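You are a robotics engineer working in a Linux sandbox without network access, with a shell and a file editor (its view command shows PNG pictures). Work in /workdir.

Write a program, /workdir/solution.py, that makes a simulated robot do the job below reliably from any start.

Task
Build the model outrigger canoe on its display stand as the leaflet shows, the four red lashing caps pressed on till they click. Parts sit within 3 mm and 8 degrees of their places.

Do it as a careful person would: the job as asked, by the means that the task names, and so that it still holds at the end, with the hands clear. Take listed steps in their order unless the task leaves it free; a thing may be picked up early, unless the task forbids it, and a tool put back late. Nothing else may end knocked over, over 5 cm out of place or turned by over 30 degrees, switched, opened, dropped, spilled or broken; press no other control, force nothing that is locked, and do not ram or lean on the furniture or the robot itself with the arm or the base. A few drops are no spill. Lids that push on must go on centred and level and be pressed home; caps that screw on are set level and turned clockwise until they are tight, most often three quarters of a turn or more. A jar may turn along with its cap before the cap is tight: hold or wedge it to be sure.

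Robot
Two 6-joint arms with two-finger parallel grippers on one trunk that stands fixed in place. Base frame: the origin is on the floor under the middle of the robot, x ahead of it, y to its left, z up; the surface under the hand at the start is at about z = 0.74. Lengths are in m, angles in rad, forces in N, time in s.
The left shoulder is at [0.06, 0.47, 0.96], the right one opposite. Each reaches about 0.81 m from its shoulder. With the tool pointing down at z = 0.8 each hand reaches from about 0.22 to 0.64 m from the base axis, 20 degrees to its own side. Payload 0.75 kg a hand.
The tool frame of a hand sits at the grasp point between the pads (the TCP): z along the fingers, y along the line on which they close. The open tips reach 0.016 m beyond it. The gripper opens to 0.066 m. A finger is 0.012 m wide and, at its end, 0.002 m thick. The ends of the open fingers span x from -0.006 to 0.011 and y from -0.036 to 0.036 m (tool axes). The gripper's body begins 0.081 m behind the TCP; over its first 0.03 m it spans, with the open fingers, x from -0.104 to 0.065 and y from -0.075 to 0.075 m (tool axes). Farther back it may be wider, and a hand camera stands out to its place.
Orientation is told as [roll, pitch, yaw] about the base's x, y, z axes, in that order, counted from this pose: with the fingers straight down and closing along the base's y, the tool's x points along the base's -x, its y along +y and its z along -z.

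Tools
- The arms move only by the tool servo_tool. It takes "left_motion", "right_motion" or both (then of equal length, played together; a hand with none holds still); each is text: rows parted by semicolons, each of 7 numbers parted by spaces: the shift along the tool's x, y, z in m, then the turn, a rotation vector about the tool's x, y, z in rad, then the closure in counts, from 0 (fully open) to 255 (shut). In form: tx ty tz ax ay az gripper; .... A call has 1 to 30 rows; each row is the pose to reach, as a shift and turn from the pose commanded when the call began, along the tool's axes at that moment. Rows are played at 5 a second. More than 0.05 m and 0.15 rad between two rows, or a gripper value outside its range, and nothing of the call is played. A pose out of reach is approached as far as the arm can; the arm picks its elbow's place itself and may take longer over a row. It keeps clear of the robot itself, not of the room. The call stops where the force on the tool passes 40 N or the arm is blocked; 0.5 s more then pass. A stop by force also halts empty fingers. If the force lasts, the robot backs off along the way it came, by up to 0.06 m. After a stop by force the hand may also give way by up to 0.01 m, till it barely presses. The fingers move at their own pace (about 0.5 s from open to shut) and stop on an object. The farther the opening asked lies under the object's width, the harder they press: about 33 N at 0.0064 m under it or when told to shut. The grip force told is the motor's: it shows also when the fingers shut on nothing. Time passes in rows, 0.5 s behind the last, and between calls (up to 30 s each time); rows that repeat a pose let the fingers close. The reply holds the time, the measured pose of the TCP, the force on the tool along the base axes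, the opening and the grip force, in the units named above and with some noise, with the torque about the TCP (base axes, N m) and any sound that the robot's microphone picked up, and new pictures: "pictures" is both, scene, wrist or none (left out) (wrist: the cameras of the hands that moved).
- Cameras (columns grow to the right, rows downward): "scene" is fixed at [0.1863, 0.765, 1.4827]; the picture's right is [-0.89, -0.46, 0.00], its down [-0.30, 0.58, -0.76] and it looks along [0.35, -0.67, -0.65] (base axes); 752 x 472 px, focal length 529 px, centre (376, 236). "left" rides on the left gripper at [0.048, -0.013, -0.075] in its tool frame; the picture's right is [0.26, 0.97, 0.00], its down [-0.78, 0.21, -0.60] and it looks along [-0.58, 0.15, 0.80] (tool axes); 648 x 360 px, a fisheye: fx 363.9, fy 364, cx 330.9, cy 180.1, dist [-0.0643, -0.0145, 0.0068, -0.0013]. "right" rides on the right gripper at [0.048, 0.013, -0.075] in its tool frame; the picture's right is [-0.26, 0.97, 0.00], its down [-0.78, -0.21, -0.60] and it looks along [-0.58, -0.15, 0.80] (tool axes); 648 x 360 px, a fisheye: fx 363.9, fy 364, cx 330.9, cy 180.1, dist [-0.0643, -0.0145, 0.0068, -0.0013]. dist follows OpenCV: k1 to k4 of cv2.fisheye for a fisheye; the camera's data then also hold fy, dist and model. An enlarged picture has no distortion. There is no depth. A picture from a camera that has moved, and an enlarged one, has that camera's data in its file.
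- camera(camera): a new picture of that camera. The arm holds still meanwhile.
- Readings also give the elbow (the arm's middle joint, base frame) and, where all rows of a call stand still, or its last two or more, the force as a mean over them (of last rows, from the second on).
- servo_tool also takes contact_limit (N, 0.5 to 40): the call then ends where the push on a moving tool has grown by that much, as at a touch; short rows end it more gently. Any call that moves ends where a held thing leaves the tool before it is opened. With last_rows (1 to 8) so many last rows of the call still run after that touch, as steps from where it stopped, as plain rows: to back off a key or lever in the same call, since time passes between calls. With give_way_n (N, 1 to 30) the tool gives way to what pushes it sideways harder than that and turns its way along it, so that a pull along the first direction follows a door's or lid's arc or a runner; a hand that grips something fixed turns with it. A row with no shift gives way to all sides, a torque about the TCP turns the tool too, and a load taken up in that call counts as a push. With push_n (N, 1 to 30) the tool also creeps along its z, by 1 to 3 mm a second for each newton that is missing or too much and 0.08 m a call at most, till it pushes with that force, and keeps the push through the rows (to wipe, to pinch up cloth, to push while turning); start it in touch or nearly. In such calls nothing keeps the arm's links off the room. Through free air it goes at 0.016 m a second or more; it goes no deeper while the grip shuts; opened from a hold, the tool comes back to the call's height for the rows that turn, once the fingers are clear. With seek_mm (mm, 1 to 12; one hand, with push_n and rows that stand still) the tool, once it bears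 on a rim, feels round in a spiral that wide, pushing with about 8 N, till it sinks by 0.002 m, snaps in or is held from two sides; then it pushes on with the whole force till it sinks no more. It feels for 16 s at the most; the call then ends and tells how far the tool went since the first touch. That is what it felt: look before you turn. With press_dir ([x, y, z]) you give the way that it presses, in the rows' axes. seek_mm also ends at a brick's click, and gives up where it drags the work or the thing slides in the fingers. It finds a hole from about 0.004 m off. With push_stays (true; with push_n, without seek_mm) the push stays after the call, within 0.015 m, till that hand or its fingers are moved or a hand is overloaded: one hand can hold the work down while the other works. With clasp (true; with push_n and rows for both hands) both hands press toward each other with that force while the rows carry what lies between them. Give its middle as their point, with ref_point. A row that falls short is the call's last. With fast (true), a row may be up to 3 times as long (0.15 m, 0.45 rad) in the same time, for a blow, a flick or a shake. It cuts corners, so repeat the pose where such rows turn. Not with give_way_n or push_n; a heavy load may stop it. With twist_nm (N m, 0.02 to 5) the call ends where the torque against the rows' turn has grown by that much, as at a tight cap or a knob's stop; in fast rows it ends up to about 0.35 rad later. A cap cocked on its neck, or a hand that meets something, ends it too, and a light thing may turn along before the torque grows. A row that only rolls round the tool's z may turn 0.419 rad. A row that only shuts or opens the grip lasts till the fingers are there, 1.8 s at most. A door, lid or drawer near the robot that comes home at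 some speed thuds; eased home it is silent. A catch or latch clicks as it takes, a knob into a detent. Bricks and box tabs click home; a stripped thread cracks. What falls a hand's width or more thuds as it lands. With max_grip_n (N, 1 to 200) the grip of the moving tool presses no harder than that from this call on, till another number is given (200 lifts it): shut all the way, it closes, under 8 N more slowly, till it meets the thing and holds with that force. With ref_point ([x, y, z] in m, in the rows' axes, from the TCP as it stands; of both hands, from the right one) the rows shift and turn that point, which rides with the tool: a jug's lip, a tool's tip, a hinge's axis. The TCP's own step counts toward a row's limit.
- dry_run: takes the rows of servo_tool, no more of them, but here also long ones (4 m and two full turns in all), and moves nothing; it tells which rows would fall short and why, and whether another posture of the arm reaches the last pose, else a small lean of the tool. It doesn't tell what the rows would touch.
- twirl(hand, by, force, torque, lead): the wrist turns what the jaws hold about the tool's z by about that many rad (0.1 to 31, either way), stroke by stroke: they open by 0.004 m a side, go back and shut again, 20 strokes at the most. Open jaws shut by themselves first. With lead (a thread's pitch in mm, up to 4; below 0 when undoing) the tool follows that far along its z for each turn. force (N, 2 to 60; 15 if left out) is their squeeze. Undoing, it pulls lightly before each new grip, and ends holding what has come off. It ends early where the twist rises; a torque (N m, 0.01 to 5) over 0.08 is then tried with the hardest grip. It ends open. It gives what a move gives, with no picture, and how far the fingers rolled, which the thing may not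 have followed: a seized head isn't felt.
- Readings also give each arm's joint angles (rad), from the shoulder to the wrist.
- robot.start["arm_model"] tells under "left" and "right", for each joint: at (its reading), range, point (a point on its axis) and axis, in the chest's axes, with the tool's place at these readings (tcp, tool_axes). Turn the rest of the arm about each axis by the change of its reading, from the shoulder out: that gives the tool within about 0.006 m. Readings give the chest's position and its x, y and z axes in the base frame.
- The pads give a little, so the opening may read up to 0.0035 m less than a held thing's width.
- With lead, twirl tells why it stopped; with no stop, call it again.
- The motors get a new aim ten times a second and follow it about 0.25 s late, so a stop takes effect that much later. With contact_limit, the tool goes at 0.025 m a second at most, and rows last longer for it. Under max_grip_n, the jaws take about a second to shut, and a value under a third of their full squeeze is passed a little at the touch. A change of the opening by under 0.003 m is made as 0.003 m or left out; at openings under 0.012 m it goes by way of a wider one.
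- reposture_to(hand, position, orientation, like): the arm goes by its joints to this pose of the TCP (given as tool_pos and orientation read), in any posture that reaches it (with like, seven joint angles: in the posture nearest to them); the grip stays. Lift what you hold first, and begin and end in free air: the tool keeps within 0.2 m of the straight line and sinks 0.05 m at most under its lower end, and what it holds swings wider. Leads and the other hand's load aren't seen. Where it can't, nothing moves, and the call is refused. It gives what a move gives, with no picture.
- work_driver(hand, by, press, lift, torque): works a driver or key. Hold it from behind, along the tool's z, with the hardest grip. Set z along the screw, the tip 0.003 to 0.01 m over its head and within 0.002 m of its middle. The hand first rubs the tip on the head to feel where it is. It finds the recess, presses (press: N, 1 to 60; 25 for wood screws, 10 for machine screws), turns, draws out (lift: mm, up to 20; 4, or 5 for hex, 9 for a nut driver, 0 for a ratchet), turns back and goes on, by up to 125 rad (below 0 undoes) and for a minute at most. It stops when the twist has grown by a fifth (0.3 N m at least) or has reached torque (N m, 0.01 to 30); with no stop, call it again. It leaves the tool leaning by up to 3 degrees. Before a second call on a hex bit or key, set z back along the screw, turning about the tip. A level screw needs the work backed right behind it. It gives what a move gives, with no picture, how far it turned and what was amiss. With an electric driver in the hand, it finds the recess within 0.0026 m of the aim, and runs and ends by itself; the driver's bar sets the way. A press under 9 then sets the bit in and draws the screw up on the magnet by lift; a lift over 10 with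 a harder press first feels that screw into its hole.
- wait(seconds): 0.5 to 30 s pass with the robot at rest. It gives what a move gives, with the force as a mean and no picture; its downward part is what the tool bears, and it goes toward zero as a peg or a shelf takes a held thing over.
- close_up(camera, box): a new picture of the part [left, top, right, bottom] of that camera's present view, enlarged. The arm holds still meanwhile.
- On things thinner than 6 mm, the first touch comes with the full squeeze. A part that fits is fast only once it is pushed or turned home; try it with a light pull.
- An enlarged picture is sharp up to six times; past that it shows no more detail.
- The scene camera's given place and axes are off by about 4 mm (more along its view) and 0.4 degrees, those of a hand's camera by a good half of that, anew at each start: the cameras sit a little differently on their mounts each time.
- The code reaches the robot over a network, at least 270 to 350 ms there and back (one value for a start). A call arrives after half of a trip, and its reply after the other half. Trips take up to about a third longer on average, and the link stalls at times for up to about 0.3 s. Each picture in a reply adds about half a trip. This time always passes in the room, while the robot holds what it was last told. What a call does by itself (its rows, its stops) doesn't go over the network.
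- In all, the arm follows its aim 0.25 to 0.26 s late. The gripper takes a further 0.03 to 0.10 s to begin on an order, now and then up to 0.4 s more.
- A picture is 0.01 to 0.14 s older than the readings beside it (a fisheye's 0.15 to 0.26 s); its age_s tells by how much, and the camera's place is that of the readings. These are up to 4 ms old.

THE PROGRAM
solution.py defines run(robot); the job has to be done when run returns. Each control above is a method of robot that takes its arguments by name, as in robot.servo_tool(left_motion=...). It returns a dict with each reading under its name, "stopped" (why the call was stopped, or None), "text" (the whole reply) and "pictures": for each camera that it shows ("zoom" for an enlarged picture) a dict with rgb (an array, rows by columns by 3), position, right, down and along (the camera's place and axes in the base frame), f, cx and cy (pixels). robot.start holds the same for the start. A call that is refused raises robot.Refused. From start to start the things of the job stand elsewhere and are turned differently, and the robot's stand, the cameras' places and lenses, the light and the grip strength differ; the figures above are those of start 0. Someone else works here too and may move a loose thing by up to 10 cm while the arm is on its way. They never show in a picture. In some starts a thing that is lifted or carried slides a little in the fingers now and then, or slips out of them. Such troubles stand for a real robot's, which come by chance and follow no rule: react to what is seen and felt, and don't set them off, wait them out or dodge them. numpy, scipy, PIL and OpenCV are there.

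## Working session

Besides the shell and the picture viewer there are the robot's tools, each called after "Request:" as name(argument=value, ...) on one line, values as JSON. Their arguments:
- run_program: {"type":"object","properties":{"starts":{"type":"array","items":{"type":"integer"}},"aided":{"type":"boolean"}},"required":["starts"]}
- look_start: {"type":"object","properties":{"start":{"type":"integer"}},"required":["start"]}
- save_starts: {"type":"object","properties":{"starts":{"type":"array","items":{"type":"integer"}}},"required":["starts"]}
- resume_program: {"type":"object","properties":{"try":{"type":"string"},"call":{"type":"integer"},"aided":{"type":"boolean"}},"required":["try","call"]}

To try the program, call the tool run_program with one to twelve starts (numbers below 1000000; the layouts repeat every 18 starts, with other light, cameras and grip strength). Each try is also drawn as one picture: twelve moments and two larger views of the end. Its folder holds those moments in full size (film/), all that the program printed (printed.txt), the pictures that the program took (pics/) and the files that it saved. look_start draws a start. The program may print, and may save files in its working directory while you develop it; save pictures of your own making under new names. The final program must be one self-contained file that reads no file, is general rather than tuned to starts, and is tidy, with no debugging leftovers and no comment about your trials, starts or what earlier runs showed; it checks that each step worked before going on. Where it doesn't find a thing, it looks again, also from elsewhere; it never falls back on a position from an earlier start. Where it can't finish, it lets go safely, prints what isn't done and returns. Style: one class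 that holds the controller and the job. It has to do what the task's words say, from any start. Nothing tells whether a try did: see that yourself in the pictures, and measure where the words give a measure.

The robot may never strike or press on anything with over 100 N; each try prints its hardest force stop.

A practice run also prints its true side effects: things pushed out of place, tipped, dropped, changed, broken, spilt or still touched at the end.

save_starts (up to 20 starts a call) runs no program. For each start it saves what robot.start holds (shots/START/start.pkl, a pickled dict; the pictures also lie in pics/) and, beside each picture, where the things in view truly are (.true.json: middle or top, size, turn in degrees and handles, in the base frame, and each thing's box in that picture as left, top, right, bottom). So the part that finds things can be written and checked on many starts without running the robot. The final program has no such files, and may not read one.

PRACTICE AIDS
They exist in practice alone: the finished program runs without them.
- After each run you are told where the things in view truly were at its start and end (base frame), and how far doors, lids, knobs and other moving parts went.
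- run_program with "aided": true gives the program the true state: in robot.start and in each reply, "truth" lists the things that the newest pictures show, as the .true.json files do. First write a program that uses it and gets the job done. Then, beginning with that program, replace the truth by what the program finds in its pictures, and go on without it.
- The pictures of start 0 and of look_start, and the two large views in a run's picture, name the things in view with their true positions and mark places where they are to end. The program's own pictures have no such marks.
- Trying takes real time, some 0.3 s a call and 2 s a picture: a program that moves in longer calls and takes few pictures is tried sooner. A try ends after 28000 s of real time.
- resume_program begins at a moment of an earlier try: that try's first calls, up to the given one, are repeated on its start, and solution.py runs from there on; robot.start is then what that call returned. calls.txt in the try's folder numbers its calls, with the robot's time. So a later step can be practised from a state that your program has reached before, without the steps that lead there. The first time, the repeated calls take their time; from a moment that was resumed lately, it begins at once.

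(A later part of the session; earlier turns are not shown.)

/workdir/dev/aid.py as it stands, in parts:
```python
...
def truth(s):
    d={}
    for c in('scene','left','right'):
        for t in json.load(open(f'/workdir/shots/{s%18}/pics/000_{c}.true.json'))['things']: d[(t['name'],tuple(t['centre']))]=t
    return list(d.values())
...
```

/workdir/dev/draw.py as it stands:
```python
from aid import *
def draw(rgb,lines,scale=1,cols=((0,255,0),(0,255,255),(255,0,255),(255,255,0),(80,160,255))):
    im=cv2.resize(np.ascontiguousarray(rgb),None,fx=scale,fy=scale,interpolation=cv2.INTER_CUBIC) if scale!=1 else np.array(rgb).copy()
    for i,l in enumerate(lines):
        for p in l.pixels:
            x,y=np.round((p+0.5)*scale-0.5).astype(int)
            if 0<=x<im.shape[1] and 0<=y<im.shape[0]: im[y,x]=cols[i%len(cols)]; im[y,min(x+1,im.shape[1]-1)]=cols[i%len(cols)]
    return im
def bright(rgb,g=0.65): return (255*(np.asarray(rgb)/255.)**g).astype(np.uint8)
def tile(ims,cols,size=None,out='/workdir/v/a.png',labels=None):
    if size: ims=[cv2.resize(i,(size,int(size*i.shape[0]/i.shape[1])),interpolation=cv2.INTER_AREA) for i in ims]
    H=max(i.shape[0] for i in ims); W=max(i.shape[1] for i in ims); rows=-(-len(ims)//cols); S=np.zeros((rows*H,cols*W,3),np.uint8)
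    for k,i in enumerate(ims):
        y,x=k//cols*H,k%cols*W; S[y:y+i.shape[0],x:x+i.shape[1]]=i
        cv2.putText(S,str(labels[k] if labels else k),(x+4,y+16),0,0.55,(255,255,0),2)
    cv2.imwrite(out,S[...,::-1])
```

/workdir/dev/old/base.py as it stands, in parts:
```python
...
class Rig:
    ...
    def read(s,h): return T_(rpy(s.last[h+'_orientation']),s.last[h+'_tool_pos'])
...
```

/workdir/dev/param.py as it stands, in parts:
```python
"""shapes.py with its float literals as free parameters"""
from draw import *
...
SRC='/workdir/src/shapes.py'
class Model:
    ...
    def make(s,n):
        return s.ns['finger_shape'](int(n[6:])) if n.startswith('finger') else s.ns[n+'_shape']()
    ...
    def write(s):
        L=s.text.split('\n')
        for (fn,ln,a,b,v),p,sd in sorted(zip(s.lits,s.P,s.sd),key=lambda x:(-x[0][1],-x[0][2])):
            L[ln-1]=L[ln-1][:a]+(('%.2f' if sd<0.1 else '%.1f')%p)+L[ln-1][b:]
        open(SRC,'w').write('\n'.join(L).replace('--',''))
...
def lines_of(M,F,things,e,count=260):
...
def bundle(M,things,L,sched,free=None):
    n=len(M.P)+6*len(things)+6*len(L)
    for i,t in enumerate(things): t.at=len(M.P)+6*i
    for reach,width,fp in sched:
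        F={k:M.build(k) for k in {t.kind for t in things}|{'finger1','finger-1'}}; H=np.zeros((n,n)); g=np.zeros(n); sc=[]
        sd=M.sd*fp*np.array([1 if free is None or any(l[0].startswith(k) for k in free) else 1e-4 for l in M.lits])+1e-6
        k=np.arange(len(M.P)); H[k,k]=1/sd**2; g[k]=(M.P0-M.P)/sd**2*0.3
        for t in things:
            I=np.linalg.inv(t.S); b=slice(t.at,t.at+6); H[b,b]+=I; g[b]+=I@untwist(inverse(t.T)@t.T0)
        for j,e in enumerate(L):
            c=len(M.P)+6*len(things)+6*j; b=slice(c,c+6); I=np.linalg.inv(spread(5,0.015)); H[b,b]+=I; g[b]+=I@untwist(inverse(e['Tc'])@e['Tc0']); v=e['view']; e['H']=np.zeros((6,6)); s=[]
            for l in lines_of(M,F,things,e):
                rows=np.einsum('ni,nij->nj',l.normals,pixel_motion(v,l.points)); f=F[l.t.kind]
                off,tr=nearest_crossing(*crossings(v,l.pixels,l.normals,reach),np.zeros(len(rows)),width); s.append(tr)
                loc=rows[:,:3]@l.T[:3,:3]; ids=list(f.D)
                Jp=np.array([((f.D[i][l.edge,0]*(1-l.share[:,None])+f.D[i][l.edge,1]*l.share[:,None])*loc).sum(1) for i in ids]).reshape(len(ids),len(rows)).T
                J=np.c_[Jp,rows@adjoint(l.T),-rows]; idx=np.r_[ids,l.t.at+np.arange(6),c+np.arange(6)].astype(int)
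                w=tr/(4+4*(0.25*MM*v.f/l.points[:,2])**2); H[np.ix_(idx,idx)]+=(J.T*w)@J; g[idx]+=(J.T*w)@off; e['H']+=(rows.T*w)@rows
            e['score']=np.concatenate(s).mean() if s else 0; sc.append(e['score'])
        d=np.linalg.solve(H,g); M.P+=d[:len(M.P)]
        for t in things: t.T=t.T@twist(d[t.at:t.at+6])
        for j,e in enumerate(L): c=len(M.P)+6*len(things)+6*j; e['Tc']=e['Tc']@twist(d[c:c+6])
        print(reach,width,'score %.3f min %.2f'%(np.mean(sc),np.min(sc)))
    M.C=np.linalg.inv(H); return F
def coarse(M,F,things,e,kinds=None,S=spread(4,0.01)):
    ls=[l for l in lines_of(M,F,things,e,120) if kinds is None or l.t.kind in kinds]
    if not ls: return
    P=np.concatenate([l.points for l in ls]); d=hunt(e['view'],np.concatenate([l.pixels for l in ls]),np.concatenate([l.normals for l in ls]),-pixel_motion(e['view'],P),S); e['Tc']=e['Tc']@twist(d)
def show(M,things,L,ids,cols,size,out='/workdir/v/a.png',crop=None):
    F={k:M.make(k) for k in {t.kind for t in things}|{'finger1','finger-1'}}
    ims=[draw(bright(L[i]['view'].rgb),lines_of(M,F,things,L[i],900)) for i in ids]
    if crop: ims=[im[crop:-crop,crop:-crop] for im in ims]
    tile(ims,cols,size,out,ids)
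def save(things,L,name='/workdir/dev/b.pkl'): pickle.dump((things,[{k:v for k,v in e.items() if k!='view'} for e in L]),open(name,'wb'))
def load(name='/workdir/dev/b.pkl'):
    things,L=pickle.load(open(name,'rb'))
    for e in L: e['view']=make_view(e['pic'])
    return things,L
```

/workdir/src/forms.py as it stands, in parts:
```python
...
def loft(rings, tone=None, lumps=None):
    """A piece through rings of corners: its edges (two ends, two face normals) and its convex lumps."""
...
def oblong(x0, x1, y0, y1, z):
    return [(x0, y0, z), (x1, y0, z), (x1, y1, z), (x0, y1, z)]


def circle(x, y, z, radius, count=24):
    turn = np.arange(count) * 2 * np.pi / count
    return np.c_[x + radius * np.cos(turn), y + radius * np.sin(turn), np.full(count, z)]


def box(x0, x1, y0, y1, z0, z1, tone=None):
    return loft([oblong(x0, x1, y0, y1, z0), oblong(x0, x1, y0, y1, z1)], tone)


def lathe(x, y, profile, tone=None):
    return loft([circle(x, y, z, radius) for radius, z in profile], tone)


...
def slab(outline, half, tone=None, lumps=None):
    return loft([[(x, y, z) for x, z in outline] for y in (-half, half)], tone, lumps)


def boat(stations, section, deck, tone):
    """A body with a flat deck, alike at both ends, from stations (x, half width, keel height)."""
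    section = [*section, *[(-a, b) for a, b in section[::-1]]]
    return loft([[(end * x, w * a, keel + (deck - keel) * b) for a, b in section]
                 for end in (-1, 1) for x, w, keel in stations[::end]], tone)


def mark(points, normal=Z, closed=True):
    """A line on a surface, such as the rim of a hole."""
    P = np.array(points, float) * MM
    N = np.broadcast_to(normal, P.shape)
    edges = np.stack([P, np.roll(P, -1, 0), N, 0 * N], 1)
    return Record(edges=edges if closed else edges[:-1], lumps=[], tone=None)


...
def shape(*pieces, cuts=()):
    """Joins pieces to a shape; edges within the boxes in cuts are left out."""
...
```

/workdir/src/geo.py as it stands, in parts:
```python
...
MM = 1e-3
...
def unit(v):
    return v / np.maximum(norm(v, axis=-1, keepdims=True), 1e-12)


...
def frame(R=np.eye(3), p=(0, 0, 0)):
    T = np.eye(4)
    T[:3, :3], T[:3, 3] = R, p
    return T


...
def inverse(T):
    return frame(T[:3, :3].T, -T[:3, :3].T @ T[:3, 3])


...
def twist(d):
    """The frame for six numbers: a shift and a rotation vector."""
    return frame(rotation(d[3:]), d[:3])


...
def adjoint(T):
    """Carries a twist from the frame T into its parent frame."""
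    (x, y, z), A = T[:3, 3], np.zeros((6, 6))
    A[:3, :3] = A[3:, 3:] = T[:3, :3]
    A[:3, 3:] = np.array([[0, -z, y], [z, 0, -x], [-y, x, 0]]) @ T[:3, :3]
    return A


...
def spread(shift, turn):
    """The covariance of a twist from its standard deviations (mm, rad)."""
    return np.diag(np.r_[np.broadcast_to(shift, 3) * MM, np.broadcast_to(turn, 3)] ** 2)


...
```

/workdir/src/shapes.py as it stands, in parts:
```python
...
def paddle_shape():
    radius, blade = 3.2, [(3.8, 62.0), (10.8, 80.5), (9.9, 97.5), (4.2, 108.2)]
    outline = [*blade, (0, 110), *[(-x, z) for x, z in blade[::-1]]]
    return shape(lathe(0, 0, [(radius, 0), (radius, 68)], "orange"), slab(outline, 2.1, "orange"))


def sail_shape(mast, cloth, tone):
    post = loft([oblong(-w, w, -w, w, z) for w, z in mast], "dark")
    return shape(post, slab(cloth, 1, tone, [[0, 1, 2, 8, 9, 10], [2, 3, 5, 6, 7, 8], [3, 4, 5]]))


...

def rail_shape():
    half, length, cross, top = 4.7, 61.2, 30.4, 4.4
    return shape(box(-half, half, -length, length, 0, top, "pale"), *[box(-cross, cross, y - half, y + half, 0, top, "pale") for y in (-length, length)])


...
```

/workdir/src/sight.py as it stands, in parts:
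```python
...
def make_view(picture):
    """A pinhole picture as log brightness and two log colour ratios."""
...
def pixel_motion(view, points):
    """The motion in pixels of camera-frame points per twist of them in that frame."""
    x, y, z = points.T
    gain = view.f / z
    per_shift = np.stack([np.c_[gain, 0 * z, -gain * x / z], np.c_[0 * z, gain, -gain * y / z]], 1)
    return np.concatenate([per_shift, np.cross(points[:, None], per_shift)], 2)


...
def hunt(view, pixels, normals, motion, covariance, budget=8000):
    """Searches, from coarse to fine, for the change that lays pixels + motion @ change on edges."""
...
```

View /workdir/v/a.png

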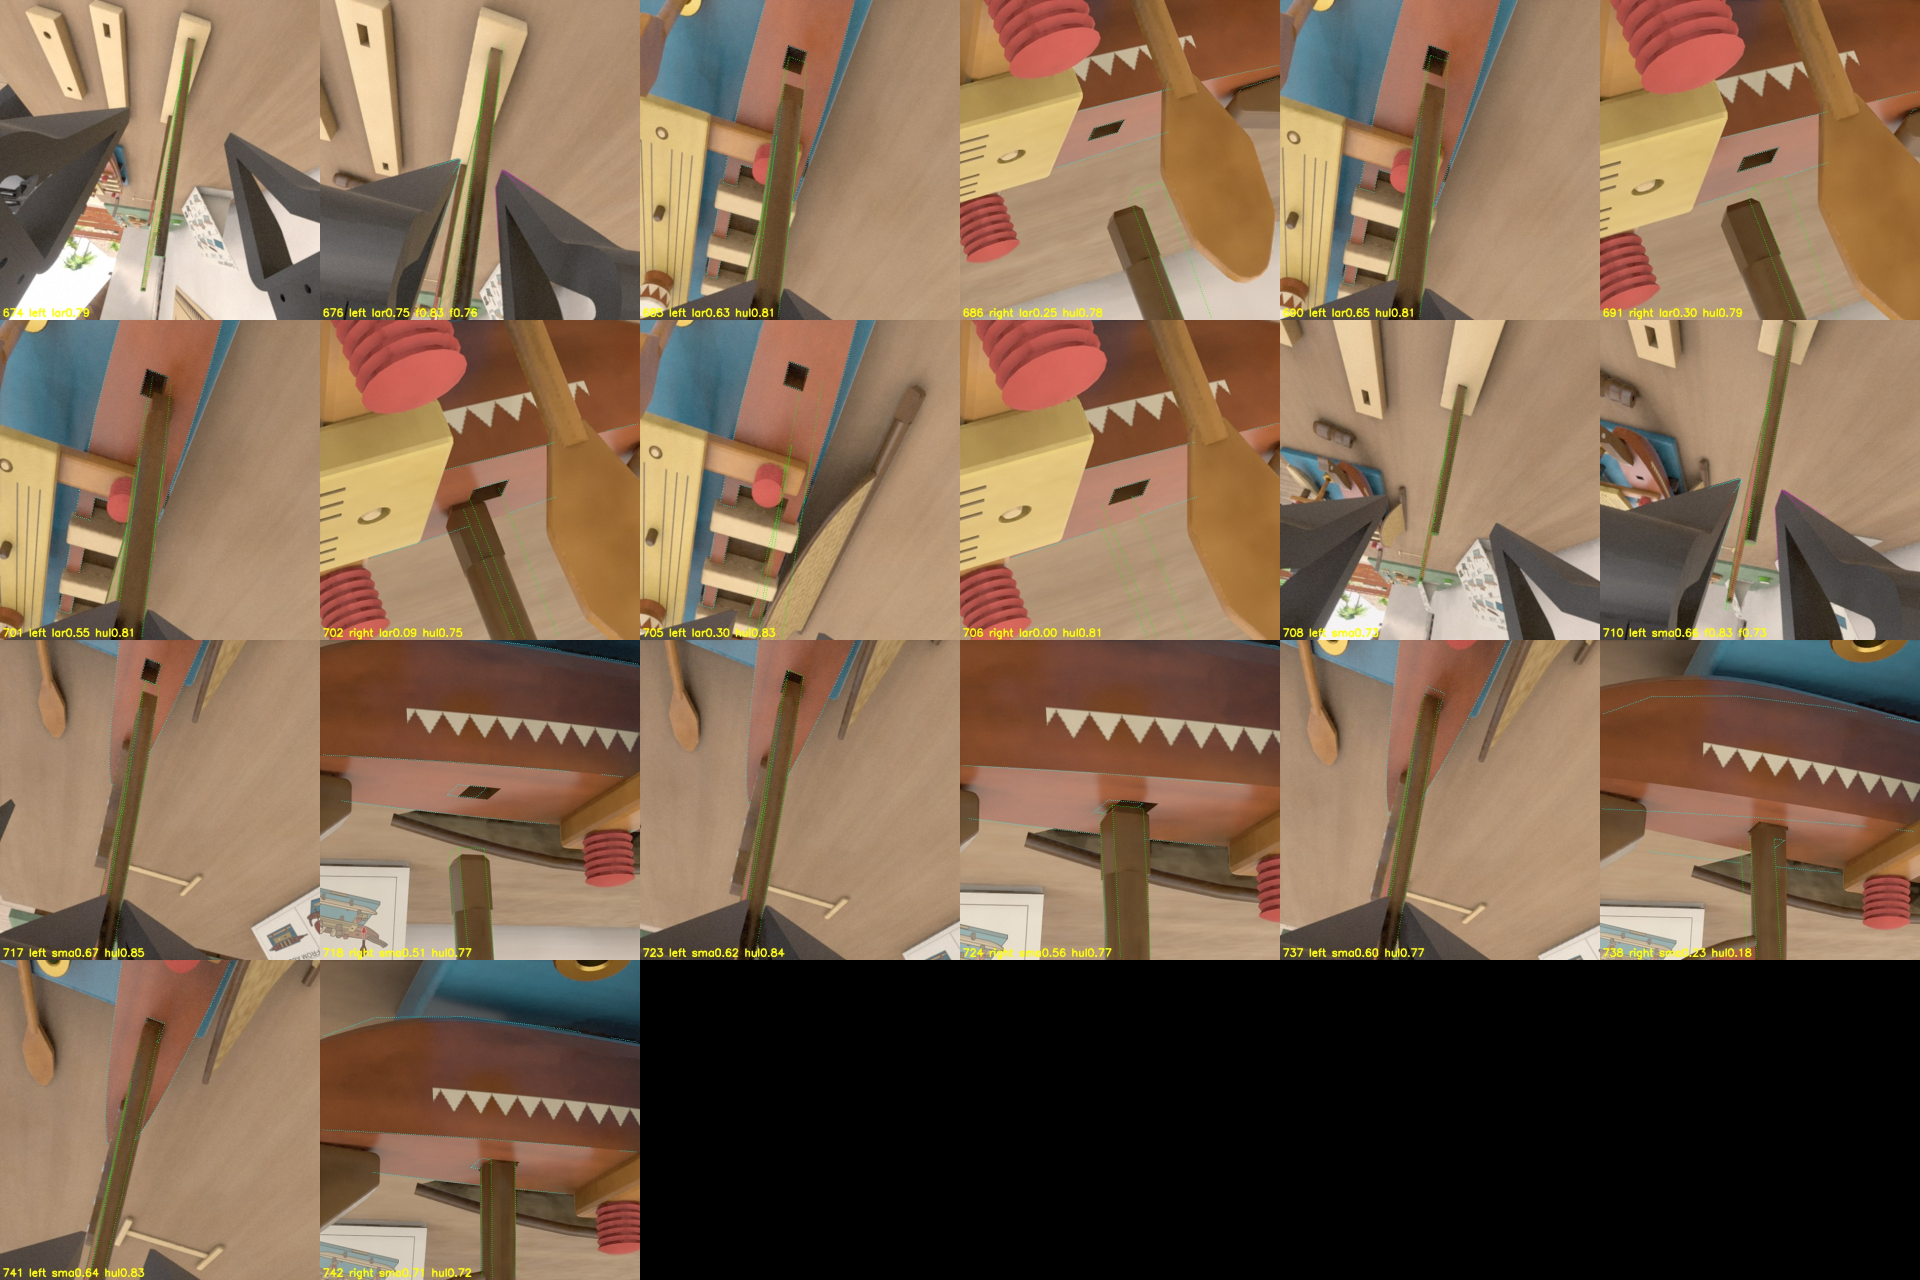

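```bash
cd /workdir/dev; cat > u2.py <<'E'
from param import *
things,L=load(); M=Model(); show(M,things,L,[31,32,33,34,35,36],3,620)
E
python u2.py; python - <<'E'
import sys; sys.path.insert(0,'/workdir/dev')
from aid import *
for s in (4,0):
  for t in truth(s): print({k:v for k,v in t.items() if k in('name','centre','size','yaw','tilt','foot_top_z')})
E
```

```text
{'name': 'canoe display stand', 'centre': [0.518, 0.05, 0.758], 'size': [0.3, 0.175, 0.036], 'yaw': -90.0, 'tilt': 0, 'foot_top_z': [0.74, 0.776]}
{'name': 'canoe hull', 'centre': [0.317, 0.033, 0.769], 'size': [0.41, 0.047, 0.059], 'yaw': -87.0, 'tilt': 0, 'foot_top_z': [0.74, 0.799]}
{'name': 'outrigger float', 'centre': [0.383, 0.076, 0.769], 'size': [0.3, 0.02, 0.059], 'yaw': -91.0, 'tilt': 0, 'foot_top_z': [0.74, 0.799]}
{'name': 'outrigger boom', 'centre': [0.344, -0.452, 0.749], 'size': [0.015, 0.15, 0.019], 'yaw': 105.0, 'tilt': 0, 'foot_top_z': [0.74, 0.759]}
{'name': 'outrigger boom', 'centre': [0.593, -0.148, 0.749], 'size': [0.015, 0.15, 0.019], 'yaw': 71.0, 'tilt': 0, 'foot_top_z': [0.74, 0.759]}
{'name': 'canoe seat', 'centre': [0.425, -0.268, 0.751], 'size': [0.014, 0.052, 0.023], 'yaw': -16.0, 'tilt': 0, 'foot_top_z': [0.74, 0.763]}
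{'name': 'canoe seat', 'centre': [0.319, -0.254, 0.751], 'size': [0.014, 0.052, 0.023], 'yaw': 146.0, 'tilt': 0, 'foot_top_z': [0.74, 0.763]}
{'name': 'canoe seat', 'centre': [0.404, -0.341, 0.751], 'size': [0.014, 0.052, 0.023], 'yaw': -107.0, 'tilt': 0, 'foot_top_z': [0.74, 0.763]}
{'name': 'bamboo platform', 'centre': [0.531, -0.435, 0.753], 'size': [0.196, 0.046, 0.019], 'yaw': -66.0, 'tilt': 4, 'foot_top_z': [0.74, 0.767]}
{'name': 'tiki figure', 'centre': [0.43, 0.246, 0.764], 'size': [0.021, 0.021, 0.048], 'yaw': -78.0, 'tilt': 0, 'foot_top_z': [0.74, 0.788]}
{'name': 'little drum', 'centre': [0.305, 0.273, 0.755], 'size': [0.024, 0.024, 0.03], 'yaw': 162.0, 'tilt': 0, 'foot_top_z': [0.74, 0.77]}
{'name': 'carved prow', 'centre': [0.515, 0.229, 0.746], 'size': [0.078, 0.012, 0.046], 'yaw': 158.0, 'tilt': 90, 'foot_top_z': [0.74, 0.752]}
{'name': 'tall stern post', 'centre': [0.46, 0.462, 0.791], 'size': [0.048, 0.012, 0.092], 'yaw': -90.0, 'tilt': 2, 'foot_top_z': [0.744, 0.838]}
{'name': 'paddle', 'centre': [0.385, 0.45, 0.799], 'size': [0.022, 0.007, 0.11], 'yaw': -90.0, 'tilt': 0, 'foot_top_z': [0.744, 0.854]}
{'name': 'paddle', 'centre': [0.385, 0.37, 0.799], 'size': [0.022, 0.007, 0.11], 'yaw': -90.0, 'tilt': 0, 'foot_top_z': [0.744, 0.854]}
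{'name': 'large beige sail', 'centre': [0.56, 0.443, 0.873], 'size': [0.094, 0.011, 0.26], 'yaw': -90.0, 'tilt': 3, 'foot_top_z': [0.741, 1.005]}
{'name': 'canoe display stand', 'centre': [0.597, 0.037, 0.758], 'size': [0.3, 0.175, 0.036], 'yaw': -78.0, 'tilt': 0, 'foot_top_z': [0.74, 0.776]}
{'name': 'canoe hull', 'centre': [0.36, -0.023, 0.769], 'size': [0.41, 0.047, 0.059], 'yaw': -95.0, 'tilt': 0, 'foot_top_z': [0.74, 0.799]}
{'name': 'outrigger float', 'centre': [0.438, 0.028, 0.769], 'size': [0.3, 0.02, 0.059], 'yaw': -91.0, 'tilt': 0, 'foot_top_z': [0.74, 0.799]}
{'name': 'outrigger boom', 'centre': [0.458, -0.419, 0.749], 'size': [0.015, 0.15, 0.019], 'yaw': 173.0, 'tilt': 0, 'foot_top_z': [0.74, 0.759]}
{'name': 'outrigger boom', 'centre': [0.627, -0.251, 0.749], 'size': [0.015, 0.15, 0.019], 'yaw': -101.0, 'tilt': 0, 'foot_top_z': [0.74, 0.759]}
{'name': 'canoe seat', 'centre': [0.63, -0.196, 0.751], 'size': [0.014, 0.052, 0.023], 'yaw': 64.0, 'tilt': 0, 'foot_top_z': [0.74, 0.763]}
{'name': 'canoe seat', 'centre': [0.368, -0.351, 0.751], 'size': [0.014, 0.052, 0.023], 'yaw': 56.0, 'tilt': 0, 'foot_top_z': [0.74, 0.763]}
{'name': 'canoe seat', 'centre': [0.672, -0.402, 0.751], 'size': [0.014, 0.052, 0.023], 'yaw': -95.0, 'tilt': 0, 'foot_top_z': [0.74, 0.763]}
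{'name': 'bamboo platform', 'centre': [0.652, -0.534, 0.749], 'size': [0.196, 0.046, 0.019], 'yaw': -31.0, 'tilt': 0, 'foot_top_z': [0.74, 0.759]}
{'name': 'tiki figure', 'centre': [0.46, 0.272, 0.764], 'size': [0.021, 0.021, 0.048], 'yaw': -43.0, 'tilt': 0, 'foot_top_z': [0.74, 0.788]}
{'name': 'little drum', 'centre': [0.367, 0.38, 0.755], 'size': [0.024, 0.024, 0.03], 'yaw': 145.0, 'tilt': 0, 'foot_top_z': [0.74, 0.77]}
{'name': 'carved prow', 'centre': [0.384, 0.266, 0.746], 'size': [0.078, 0.012, 0.046], 'yaw': 66.0, 'tilt': 90, 'foot_top_z': [0.74, 0.752]}
{'name': 'tall stern post', 'centre': [0.51, 0.412, 0.791], 'size': [0.048, 0.012, 0.092], 'yaw': -90.0, 'tilt': 2, 'foot_top_z': [0.744, 0.838]}
{'name': 'paddle', 'centre': [0.435, 0.4, 0.799], 'size': [0.022, 0.007, 0.11], 'yaw': -90.0, 'tilt': 0, 'foot_top_z': [0.744, 0.854]}
{'name': 'paddle', 'centre': [0.435, 0.32, 0.799], 'size': [0.022, 0.007, 0.11], 'yaw': -90.0, 'tilt': 0, 'foot_top_z': [0.744, 0.854]}
{'name': 'large beige sail', 'centre': [0.61, 0.393, 0.873], 'size': [0.094, 0.011, 0.26], 'yaw': -90.0, 'tilt': 3, 'foot_top_z': [0.741, 1.005]}
```

View /workdir/v/a.png

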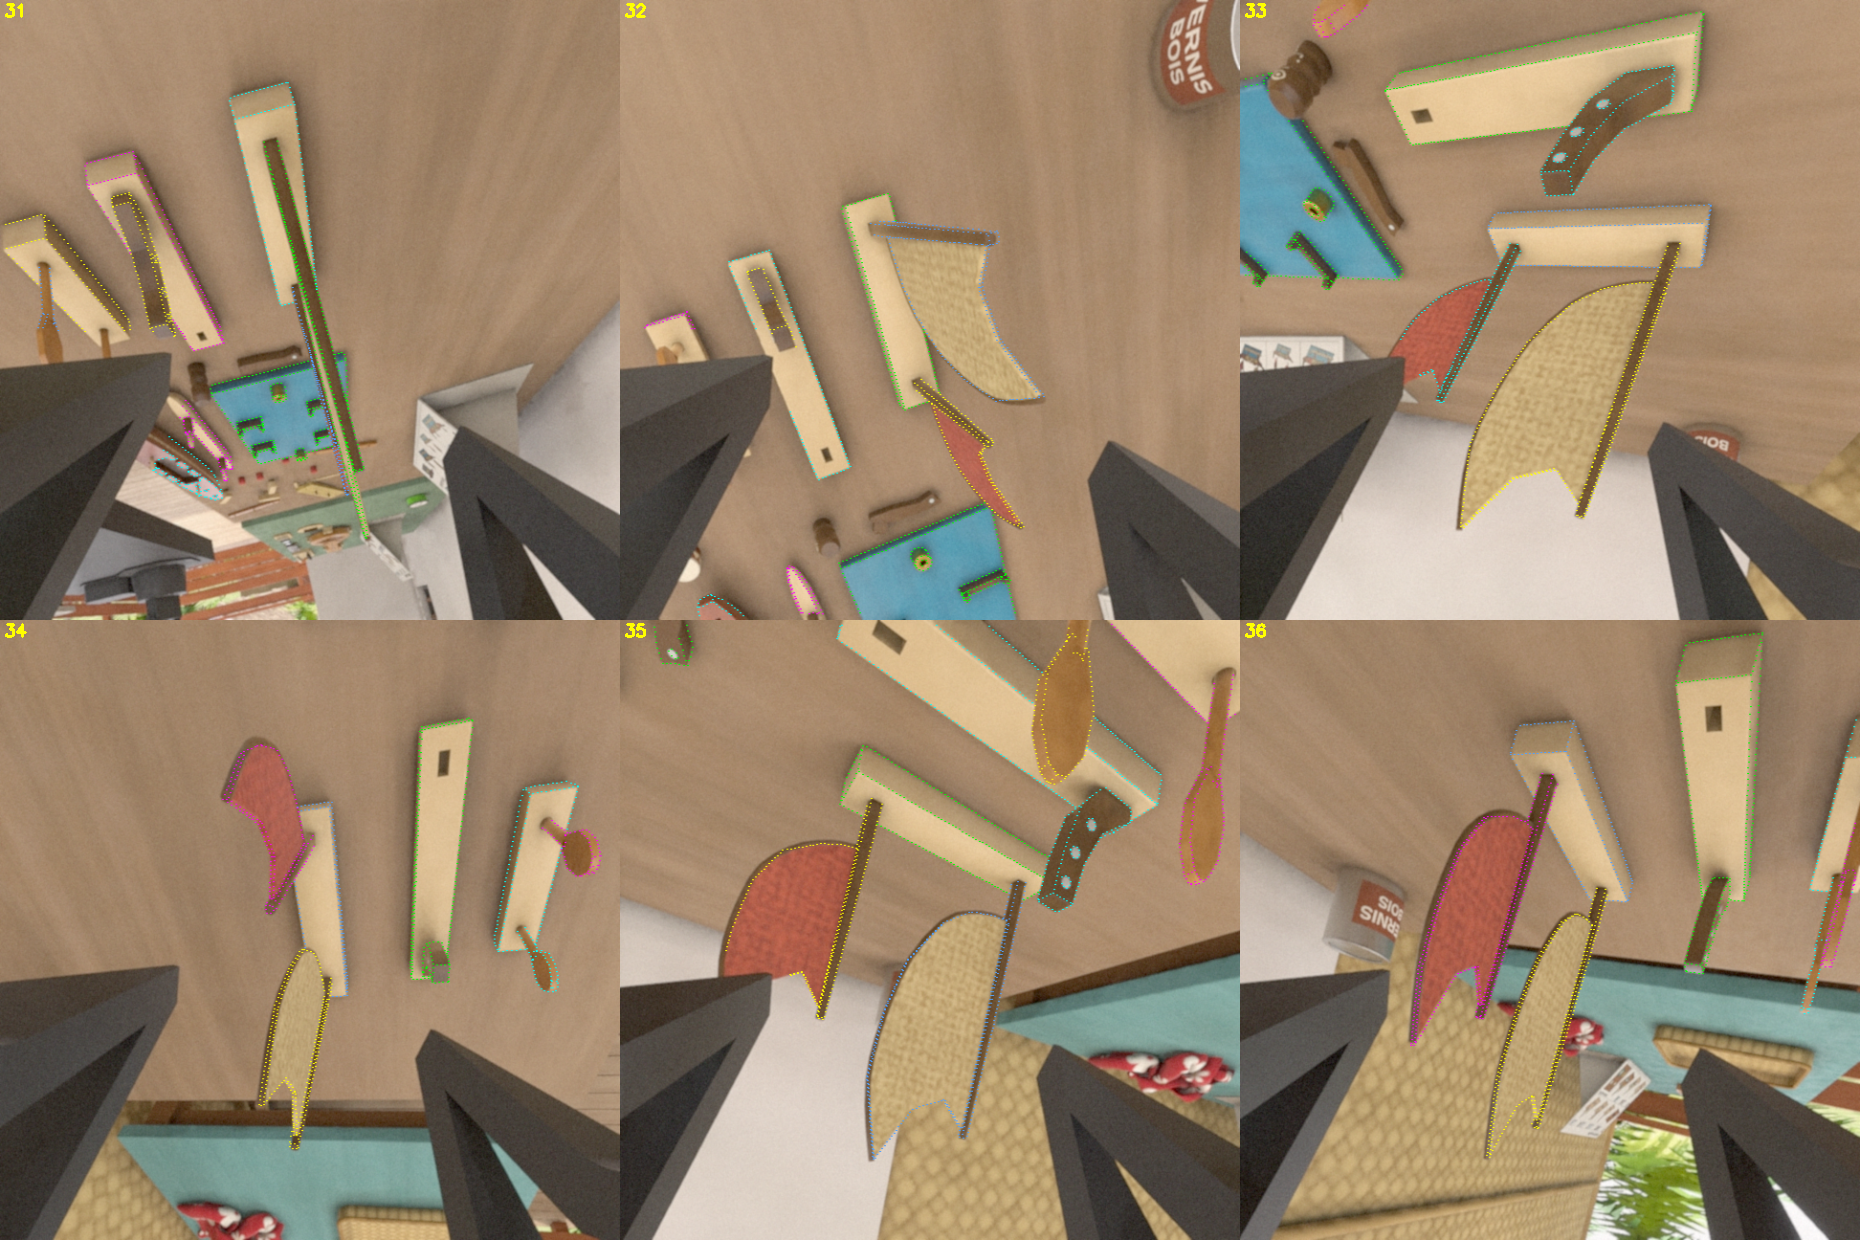

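```bash
cd /workdir/dev; cat > u3.py <<'E'
from param import *
things,L=load()
def P(n): return pickle.load(open('../runs/030_start4/o/%04d.pkl'%n,'rb'))['pic']['rgb']
ims=[bright(L[31]['view'].rgb)[130:590,170:470],bright(P(674))[60:620,230:450],bright(P(676))[60:640,220:440],bright(P(705))[100:648,240:620],bright(L[34]['view'].rgb)[320:570,250:370]]
ims=[cv2.resize(i,None,fx=900/i.shape[0],fy=900/i.shape[0],interpolation=cv2.INTER_CUBIC) for i in ims]
cv2.imwrite('../v/a.png',cv2.resize(np.hstack(ims)[...,::-1],None,fx=0.75,fy=0.75,interpolation=cv2.INTER_AREA))
E
python u3.py
```

```text
(no output)
```

View /workdir/v/a.png

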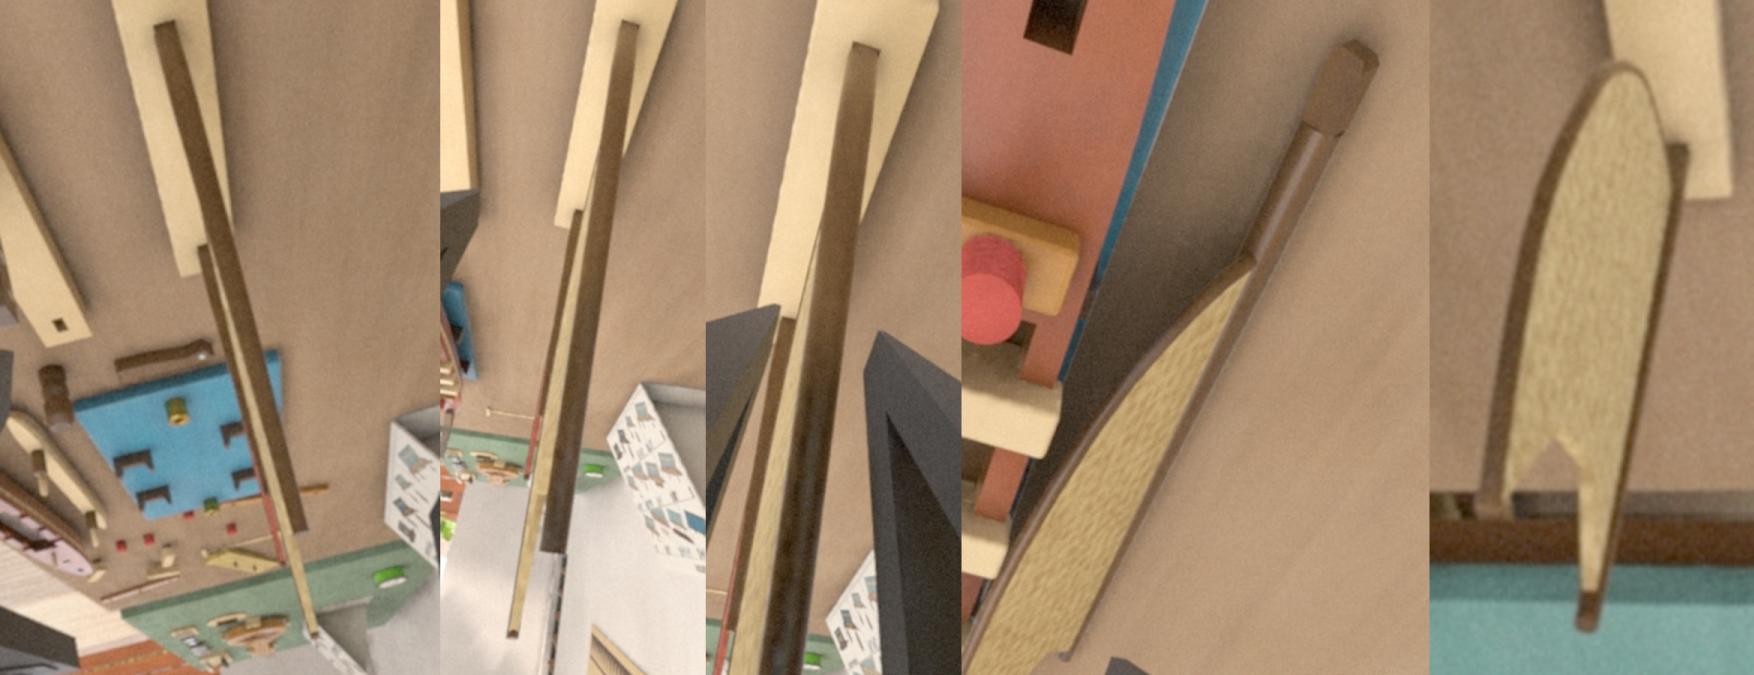

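```bash
cd /workdir/src; cp shapes.py ../dev/shapes1.py; python - <<'E'
import re
s=open('forms.py').read()
s=s.replace('''def boat(stations''','''def tube(path, radius, tone=None):
    """A round bar along points (x, z)."""
    path = np.array(path, float)
    ways, ring = unit(np.gradient(path, axis=0)), circle(0, 0, 0, radius, 12)
    return loft([[(x + a * dz, b, z - a * dx) for a, b, _ in ring] for (x, z), (dx, dz) in zip(path, ways)], tone)


def boat(stations''')
open('forms.py','w').write(s)
s=open('shapes.py').read()
a=s.index('def sail_shape'); b=s.index('def rail_shape')
s=s[:a]+'''def sail_shape(top, notch, spar, tone):
    foot, thick, thin = 15.0, 3.9, 2.6
    cloth = [(3, spar[0][1]), *notch, *spar[:0:-1]]
    return shape(loft([oblong(-w, w, -w, w, z) for w, z in ((3.0, 0), (4, 1.5), (4, foot))], "dark"),
                 lathe(0, 0, [(thick, foot), (thin, top)], "dark"), tube(spar, 1.7, "dark"),
                 slab(cloth, 0.6, tone, [[0, 1, 2, 9, 10, 11], [2, 3, 6, 7, 8, 9], [3, 4, 5, 6]]))


def large_sail_shape():
    spar = [(3, 48.2), (20.8, 51.4), (39.8, 57.4), (59.7, 75.0), (74.0, 97.0), (84.5, 124.0), (89.7, 160.0), (89.6, 204.0), (71.0, 259.5)]
    return sail_shape(230.1, [(2, 223.5), (24.5, 205.4), (49.1, 218.7)], spar, "beige")


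def small_sail_shape():
    spar = [(3, 49.2), (15.4, 52.7), (28.6, 59.4), (42.0, 69.0), (52.5, 82.0), (62.4, 103.5), (65.9, 136.8), (65.0, 167.4), (53.5, 202.0)]
    return sail_shape(170.0, [(2, 163.1), (18.5, 145.0), (36.1, 158.0)], spar, "red")


def rack_shape(length, half, top, apart, hole):
    return shape(box(-length, length, -half, half, 0, top, "pale"), *[mark(np.add(hole, [x, 0, top])) for x in (-apart, apart)])


def paddle_rack_shape():
    return rack_shape(60.3, 15.0, 20.7, 40.0, circle(0, 0, 0, 4.0))


def post_rack_shape():
    a, b = 7.5, 3.6
    return rack_shape(95.4, 16.0, 18.5, 74.0, oblong(-a, a, -b, b, 0))


def sail_rack_shape():
    a = 4.5
    return rack_shape(85.5, 18.2, 18.1, 66.0, oblong(-a, a, -a, a, 0))


'''+s[b:]
s=s.replace('''    return shape(lathe(0, 0, [(radius, 0), (radius, 68)], "orange")''','''    return shape(lathe(0, 0, [(radius - 1, 0), (radius, 1.5), (radius, 68)], "orange")''')
open('shapes.py','w').write(s)
E
cd ../dev; cat > u4.py <<'E'
from param import *
things,L=load(); M=Model()
for t in things:
    if t.kind=='large_sail': t.T=t.T@frame(p=Z*5.3*MM); t.T0=t.T.copy(); t.S=spread([1,1,0.2],0.03)
    if t.kind=='small_sail': t.T=t.T@frame(p=Z*3*MM); t.T0=t.T.copy(); t.S=spread([1,1,0.2],0.03)
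L2=[L[i] for i in (12,13,14,15,16,17,18,19,20,21,22,23,24,25,26,27,28,29,30,31,32,33,34,35,36,37,38,39,0,1,2,3,4)]
bundle(M,things,L2,[(6,2.5,1),(5,2,1),(4,1.4,1),(4,1.2,1)],free=['sail','large_sail','small_sail','paddle_rack','post_rack'])
for l,p,c in zip(M.lits,M.P,np.sqrt(np.diag(M.C))):
    if abs(p-l[4])>0.01: print(l[0][:8],l[4],'->%.1f+-%.1f'%(p,c),end=' | ')
for t in things:
    if 'sail' in t.kind or 'rack' in t.kind: print(t.kind,(t.T[:3,3]*1e3).round(1),Rotation.from_matrix(t.T[:3,:3]).as_euler('zyx',degrees=True).round(1))
show(M,things,L,[32,33,35],3,640); pickle.dump(M.P,open('/tmp/P.pkl','wb')); save(things,L,'/tmp/b2.pkl')
E
time python u4.py
```

```text
6 2.5 score 0.756 min 0.71
5 2 score 0.770 min 0.71
4 1.4 score 0.763 min 0.70
4 1.2 score 0.741 min 0.67
sail_sha 15.0 ->15.1+-0.2 | sail_sha 3.9 ->5.3+-0.0 | sail_sha 2.6 ->2.8+-0.1 | sail_sha 1.7 ->1.6+-0.0 | sail_sha 0.6 ->0.1+-0.1 | large_sa 48.2 ->49.1+-0.5 | large_sa 20.8 ->20.8+-1.2 | large_sa 51.4 ->51.5+-0.5 | large_sa 39.8 ->41.2+-0.9 | large_sa 57.4 ->59.2+-0.6 | large_sa 59.7 ->58.9+-0.6 | large_sa 75.0 ->73.9+-0.7 | large_sa 74.0 ->72.1+-0.6 | large_sa 97.0 ->97.2+-1.1 | large_sa 84.5 ->81.8+-0.4 | large_sa 124.0 ->124.9+-1.3 | large_sa 89.7 ->87.5+-0.3 | large_sa 160.0 ->160.5+-1.4 | large_sa 89.6 ->88.5+-0.3 | large_sa 204.0 ->206.1+-1.1 | large_sa 71.0 ->70.6+-0.3 | large_sa 259.5 ->261.6+-0.5 | large_sa 230.1 ->229.9+-0.5 | large_sa 223.5 ->224.4+-0.8 | large_sa 24.5 ->25.0+-0.7 | large_sa 205.4 ->206.1+-0.6 | large_sa 49.1 ->48.8+-0.7 | large_sa 218.7 ->219.3+-0.8 | small_sa 49.2 ->49.0+-0.7 | small_sa 15.4 ->15.6+-1.3 | small_sa 52.7 ->52.5+-0.6 | small_sa 28.6 ->28.8+-1.1 | small_sa 59.4 ->59.3+-0.8 | small_sa 42.0 ->41.7+-1.0 | small_sa 69.0 ->69.4+-0.9 | small_sa 52.5 ->53.2+-0.7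 | small_sa 82.0 ->83.2+-1.1 | small_sa 62.4 ->61.8+-0.4 | small_sa 103.5 ->102.1+-1.1 | small_sa 65.9 ->66.0+-0.3 | small_sa 136.8 ->138.1+-1.2 | small_sa 65.0 ->62.5+-0.4 | small_sa 167.4 ->165.7+-1.3 | small_sa 53.5 ->51.7+-0.4 | small_sa 202.0 ->200.9+-0.6 | small_sa 170.0 ->169.9+-0.5 | small_sa 163.1 ->164.5+-0.8 | small_sa 18.5 ->18.7+-0.5 | small_sa 145.0 ->145.5+-0.5 | small_sa 36.1 ->35.3+-0.6 | small_sa 158.0 ->158.6+-1.0 | paddle_r 60.3 ->60.3+-0.1 | paddle_r 15.0 ->15.0+-0.0 | paddle_r 20.7 ->20.8+-0.1 | paddle_r 40.0 ->40.3+-0.1 | paddle_r 4.0 ->3.9+-0.1 | post_rac 7.5 ->7.0+-0.1 | post_rac 3.6 ->3.5+-0.1 | post_rac 95.4 ->95.5+-0.1 | post_rac 16.0 ->16.0+-0.0 | post_rac 18.5 ->18.6+-0.1 | post_rac 74.0 ->75.4+-0.2 | sail_rac 4.5 ->3.3+-0.6 | sail_rac 85.5 ->85.6+-0.1 | sail_rac 18.2 ->18.2+-0.0 | sail_rac 18.1 ->18.1+-0.1 | large_sail [561.  491.7 744.1] [-90.3   0.3   2.9]
sail_rack [561.  425.7 740. ] [-90.1  -0.    0. ]
post_rack [460.5 400.8 740.1] [-90.1  -0.   -0. ]
paddle_rack [385.3 410.9 740. ] [-90.  -0.   0.]
small_sail [560.9 360.9 744. ] [-90.2   0.3   2.8]
real	0m12.623s
user	0m11.658s
sys	0m0.635s
```

View /workdir/v/a.png

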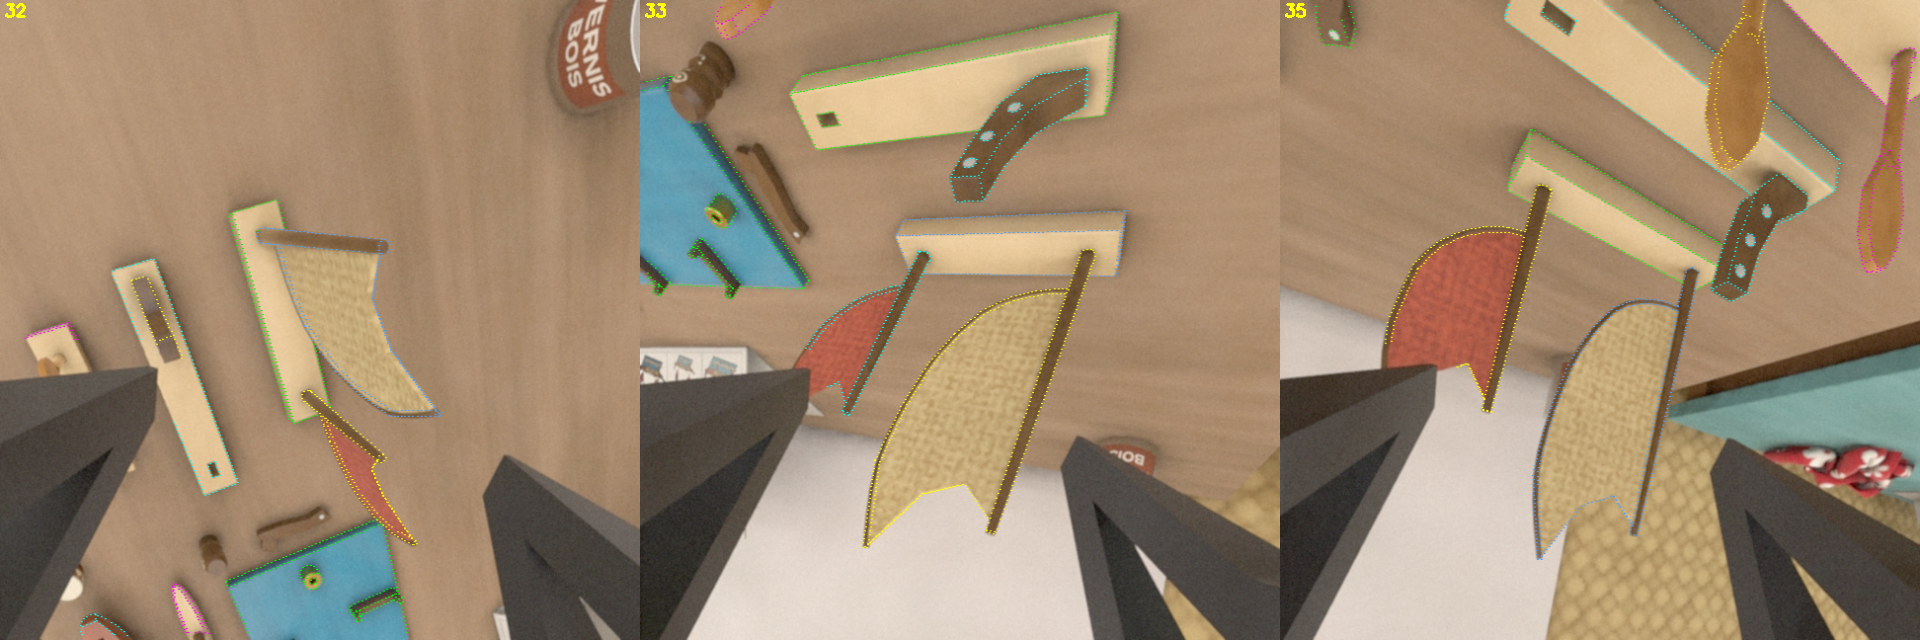

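```bash
cd /workdir/dev; cp /tmp/b2.pkl b.pkl; cat > u5.py <<'E'
from param import *
M=Model(); M.P[:]=pickle.load(open('/tmp/P.pkl','rb')); M.write()
s=open(SRC).read().replace('slab(cloth, 0.1,','slab(cloth, 1 / 2,').replace('a = 3.3','a = 4.5'); open(SRC,'w').write(s)
M=Model(); things=[]; L=[]
for k,ns in enumerate([(685,686),(690,691),(701,702),(717,718),(723,724),(741,742)]):
    for j,n in enumerate(ns):
        e=pickle.load(open('../runs/030_start4/o/%04d.pkl'%n,'rb')); cam=e['cam']
        L.append(dict(pic=e['pic'],view=make_view(e['pic']),Tc=e['Tc'],Tc0=e['Tc'].copy(),mount=e['mount'],w=e['w'][cam],set=k))
        if j==0:
            for kind,T,h in e['things']:
                if kind==('large_sail' if k<3 else 'small_sail'): T=T@frame(p=Z*(5.3 if k<3 else 3)*MM); things.append(Record(kind=kind,T=T,T0=T.copy(),S=spread(3,0.03),set=k))
                elif kind in('hull','cap','platform','boom','stern','prow'): things.append(Record(kind=kind,T=T,T0=T.copy(),S=spread(1,0.02),set=k))
F={k:M.make(k) for k in {t.kind for t in things}|{'finger1','finger-1'}}
for e in L:
    coarse(M,F,things,e,['hull','cap','platform','boom'],spread(2,0.005))
for k in range(6):
    t=[t for t in things if t.set==k and 'sail' in t.kind][0]
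    for e in (L[2*k],L[2*k+1],L[2*k]):
        l=[l for l in lines_of(M,F,things,e) if l.t is t][0]
        t.T=t.T@twist(hunt(e['view'],l.pixels,l.normals,pixel_motion(e['view'],l.points)@adjoint(l.T),spread([3,3,3],0.02) if e is L[2*k+1] else spread(1,0.01)))
    t.T0=t.T.copy()
bundle(M,things,L,[(9,4,1e-3),(6,2.5,1),(5,2,1),(4,1.4,1),(4,1.2,1)],free=['sail_shape'])
for l,p,c in zip(M.lits,M.P,np.sqrt(np.diag(M.C))):
    if abs(p-l[4])>0.01: print(l[0][:8],l[4],'->%.1f+-%.1f'%(p,c),end=' | ')
for k in range(6):
    h=[t for t in things if t.set==k and t.kind=='hull'][0]
    print(k,[(t.kind[:5],((inverse(h.T)@t.T)[:3,3]*1e3).round(1).tolist()) for t in things if t.set==k and ('sail' in t.kind or k==5)])
show(M,things,L,[3,5,7,9,11,8],3,560)
E
time python u5.py
```

```text
9 4 score 0.613 min 0.50
6 2.5 score 0.656 min 0.51
5 2 score 0.668 min 0.50
4 1.4 score 0.656 min 0.48
4 1.2 score 0.642 min 0.46
sail_sha 15.1 ->15.2+-0.2 | sail_sha 5.3 ->5.5+-0.0 | sail_sha 2.8 ->3.0+-0.1 | sail_sha 3.0 ->3.0+-0.5 | sail_sha 1.5 ->0.9+-0.2 | sail_sha 1.6 ->1.3+-0.2 | 0 [('large', [-124.8, 1.0, 64.1])]
1 [('large', [-119.0, 2.2, 49.7])]
2 [('large', [-122.5, 5.0, 40.5])]
3 [('small', [135.0, -4.5, 60.4])]
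4 [('small', [130.6, -0.4, 41.8])]
5 [('hull', [0.0, 0.0, 0.0]), ('boom', [85.2, -58.0, 39.5]), ('boom', [-84.7, -58.7, 39.6]), ('platf', [-0.7, -58.3, 49.2]), ('prow', [-179.1, -0.3, 40.1]), ('stern', [179.2, 0.5, 39.4]), ('small', [128.5, 0.3, 25.5]), ('cap', [84.4, -0.4, 47.7]), ('cap', [-84.9, -0.4, 48.5]), ('cap', [84.9, -116.2, 47.5]), ('cap', [-84.5, -116.9, 47.7])]
real	0m10.365s
user	0m9.944s
sys	0m0.613s
```

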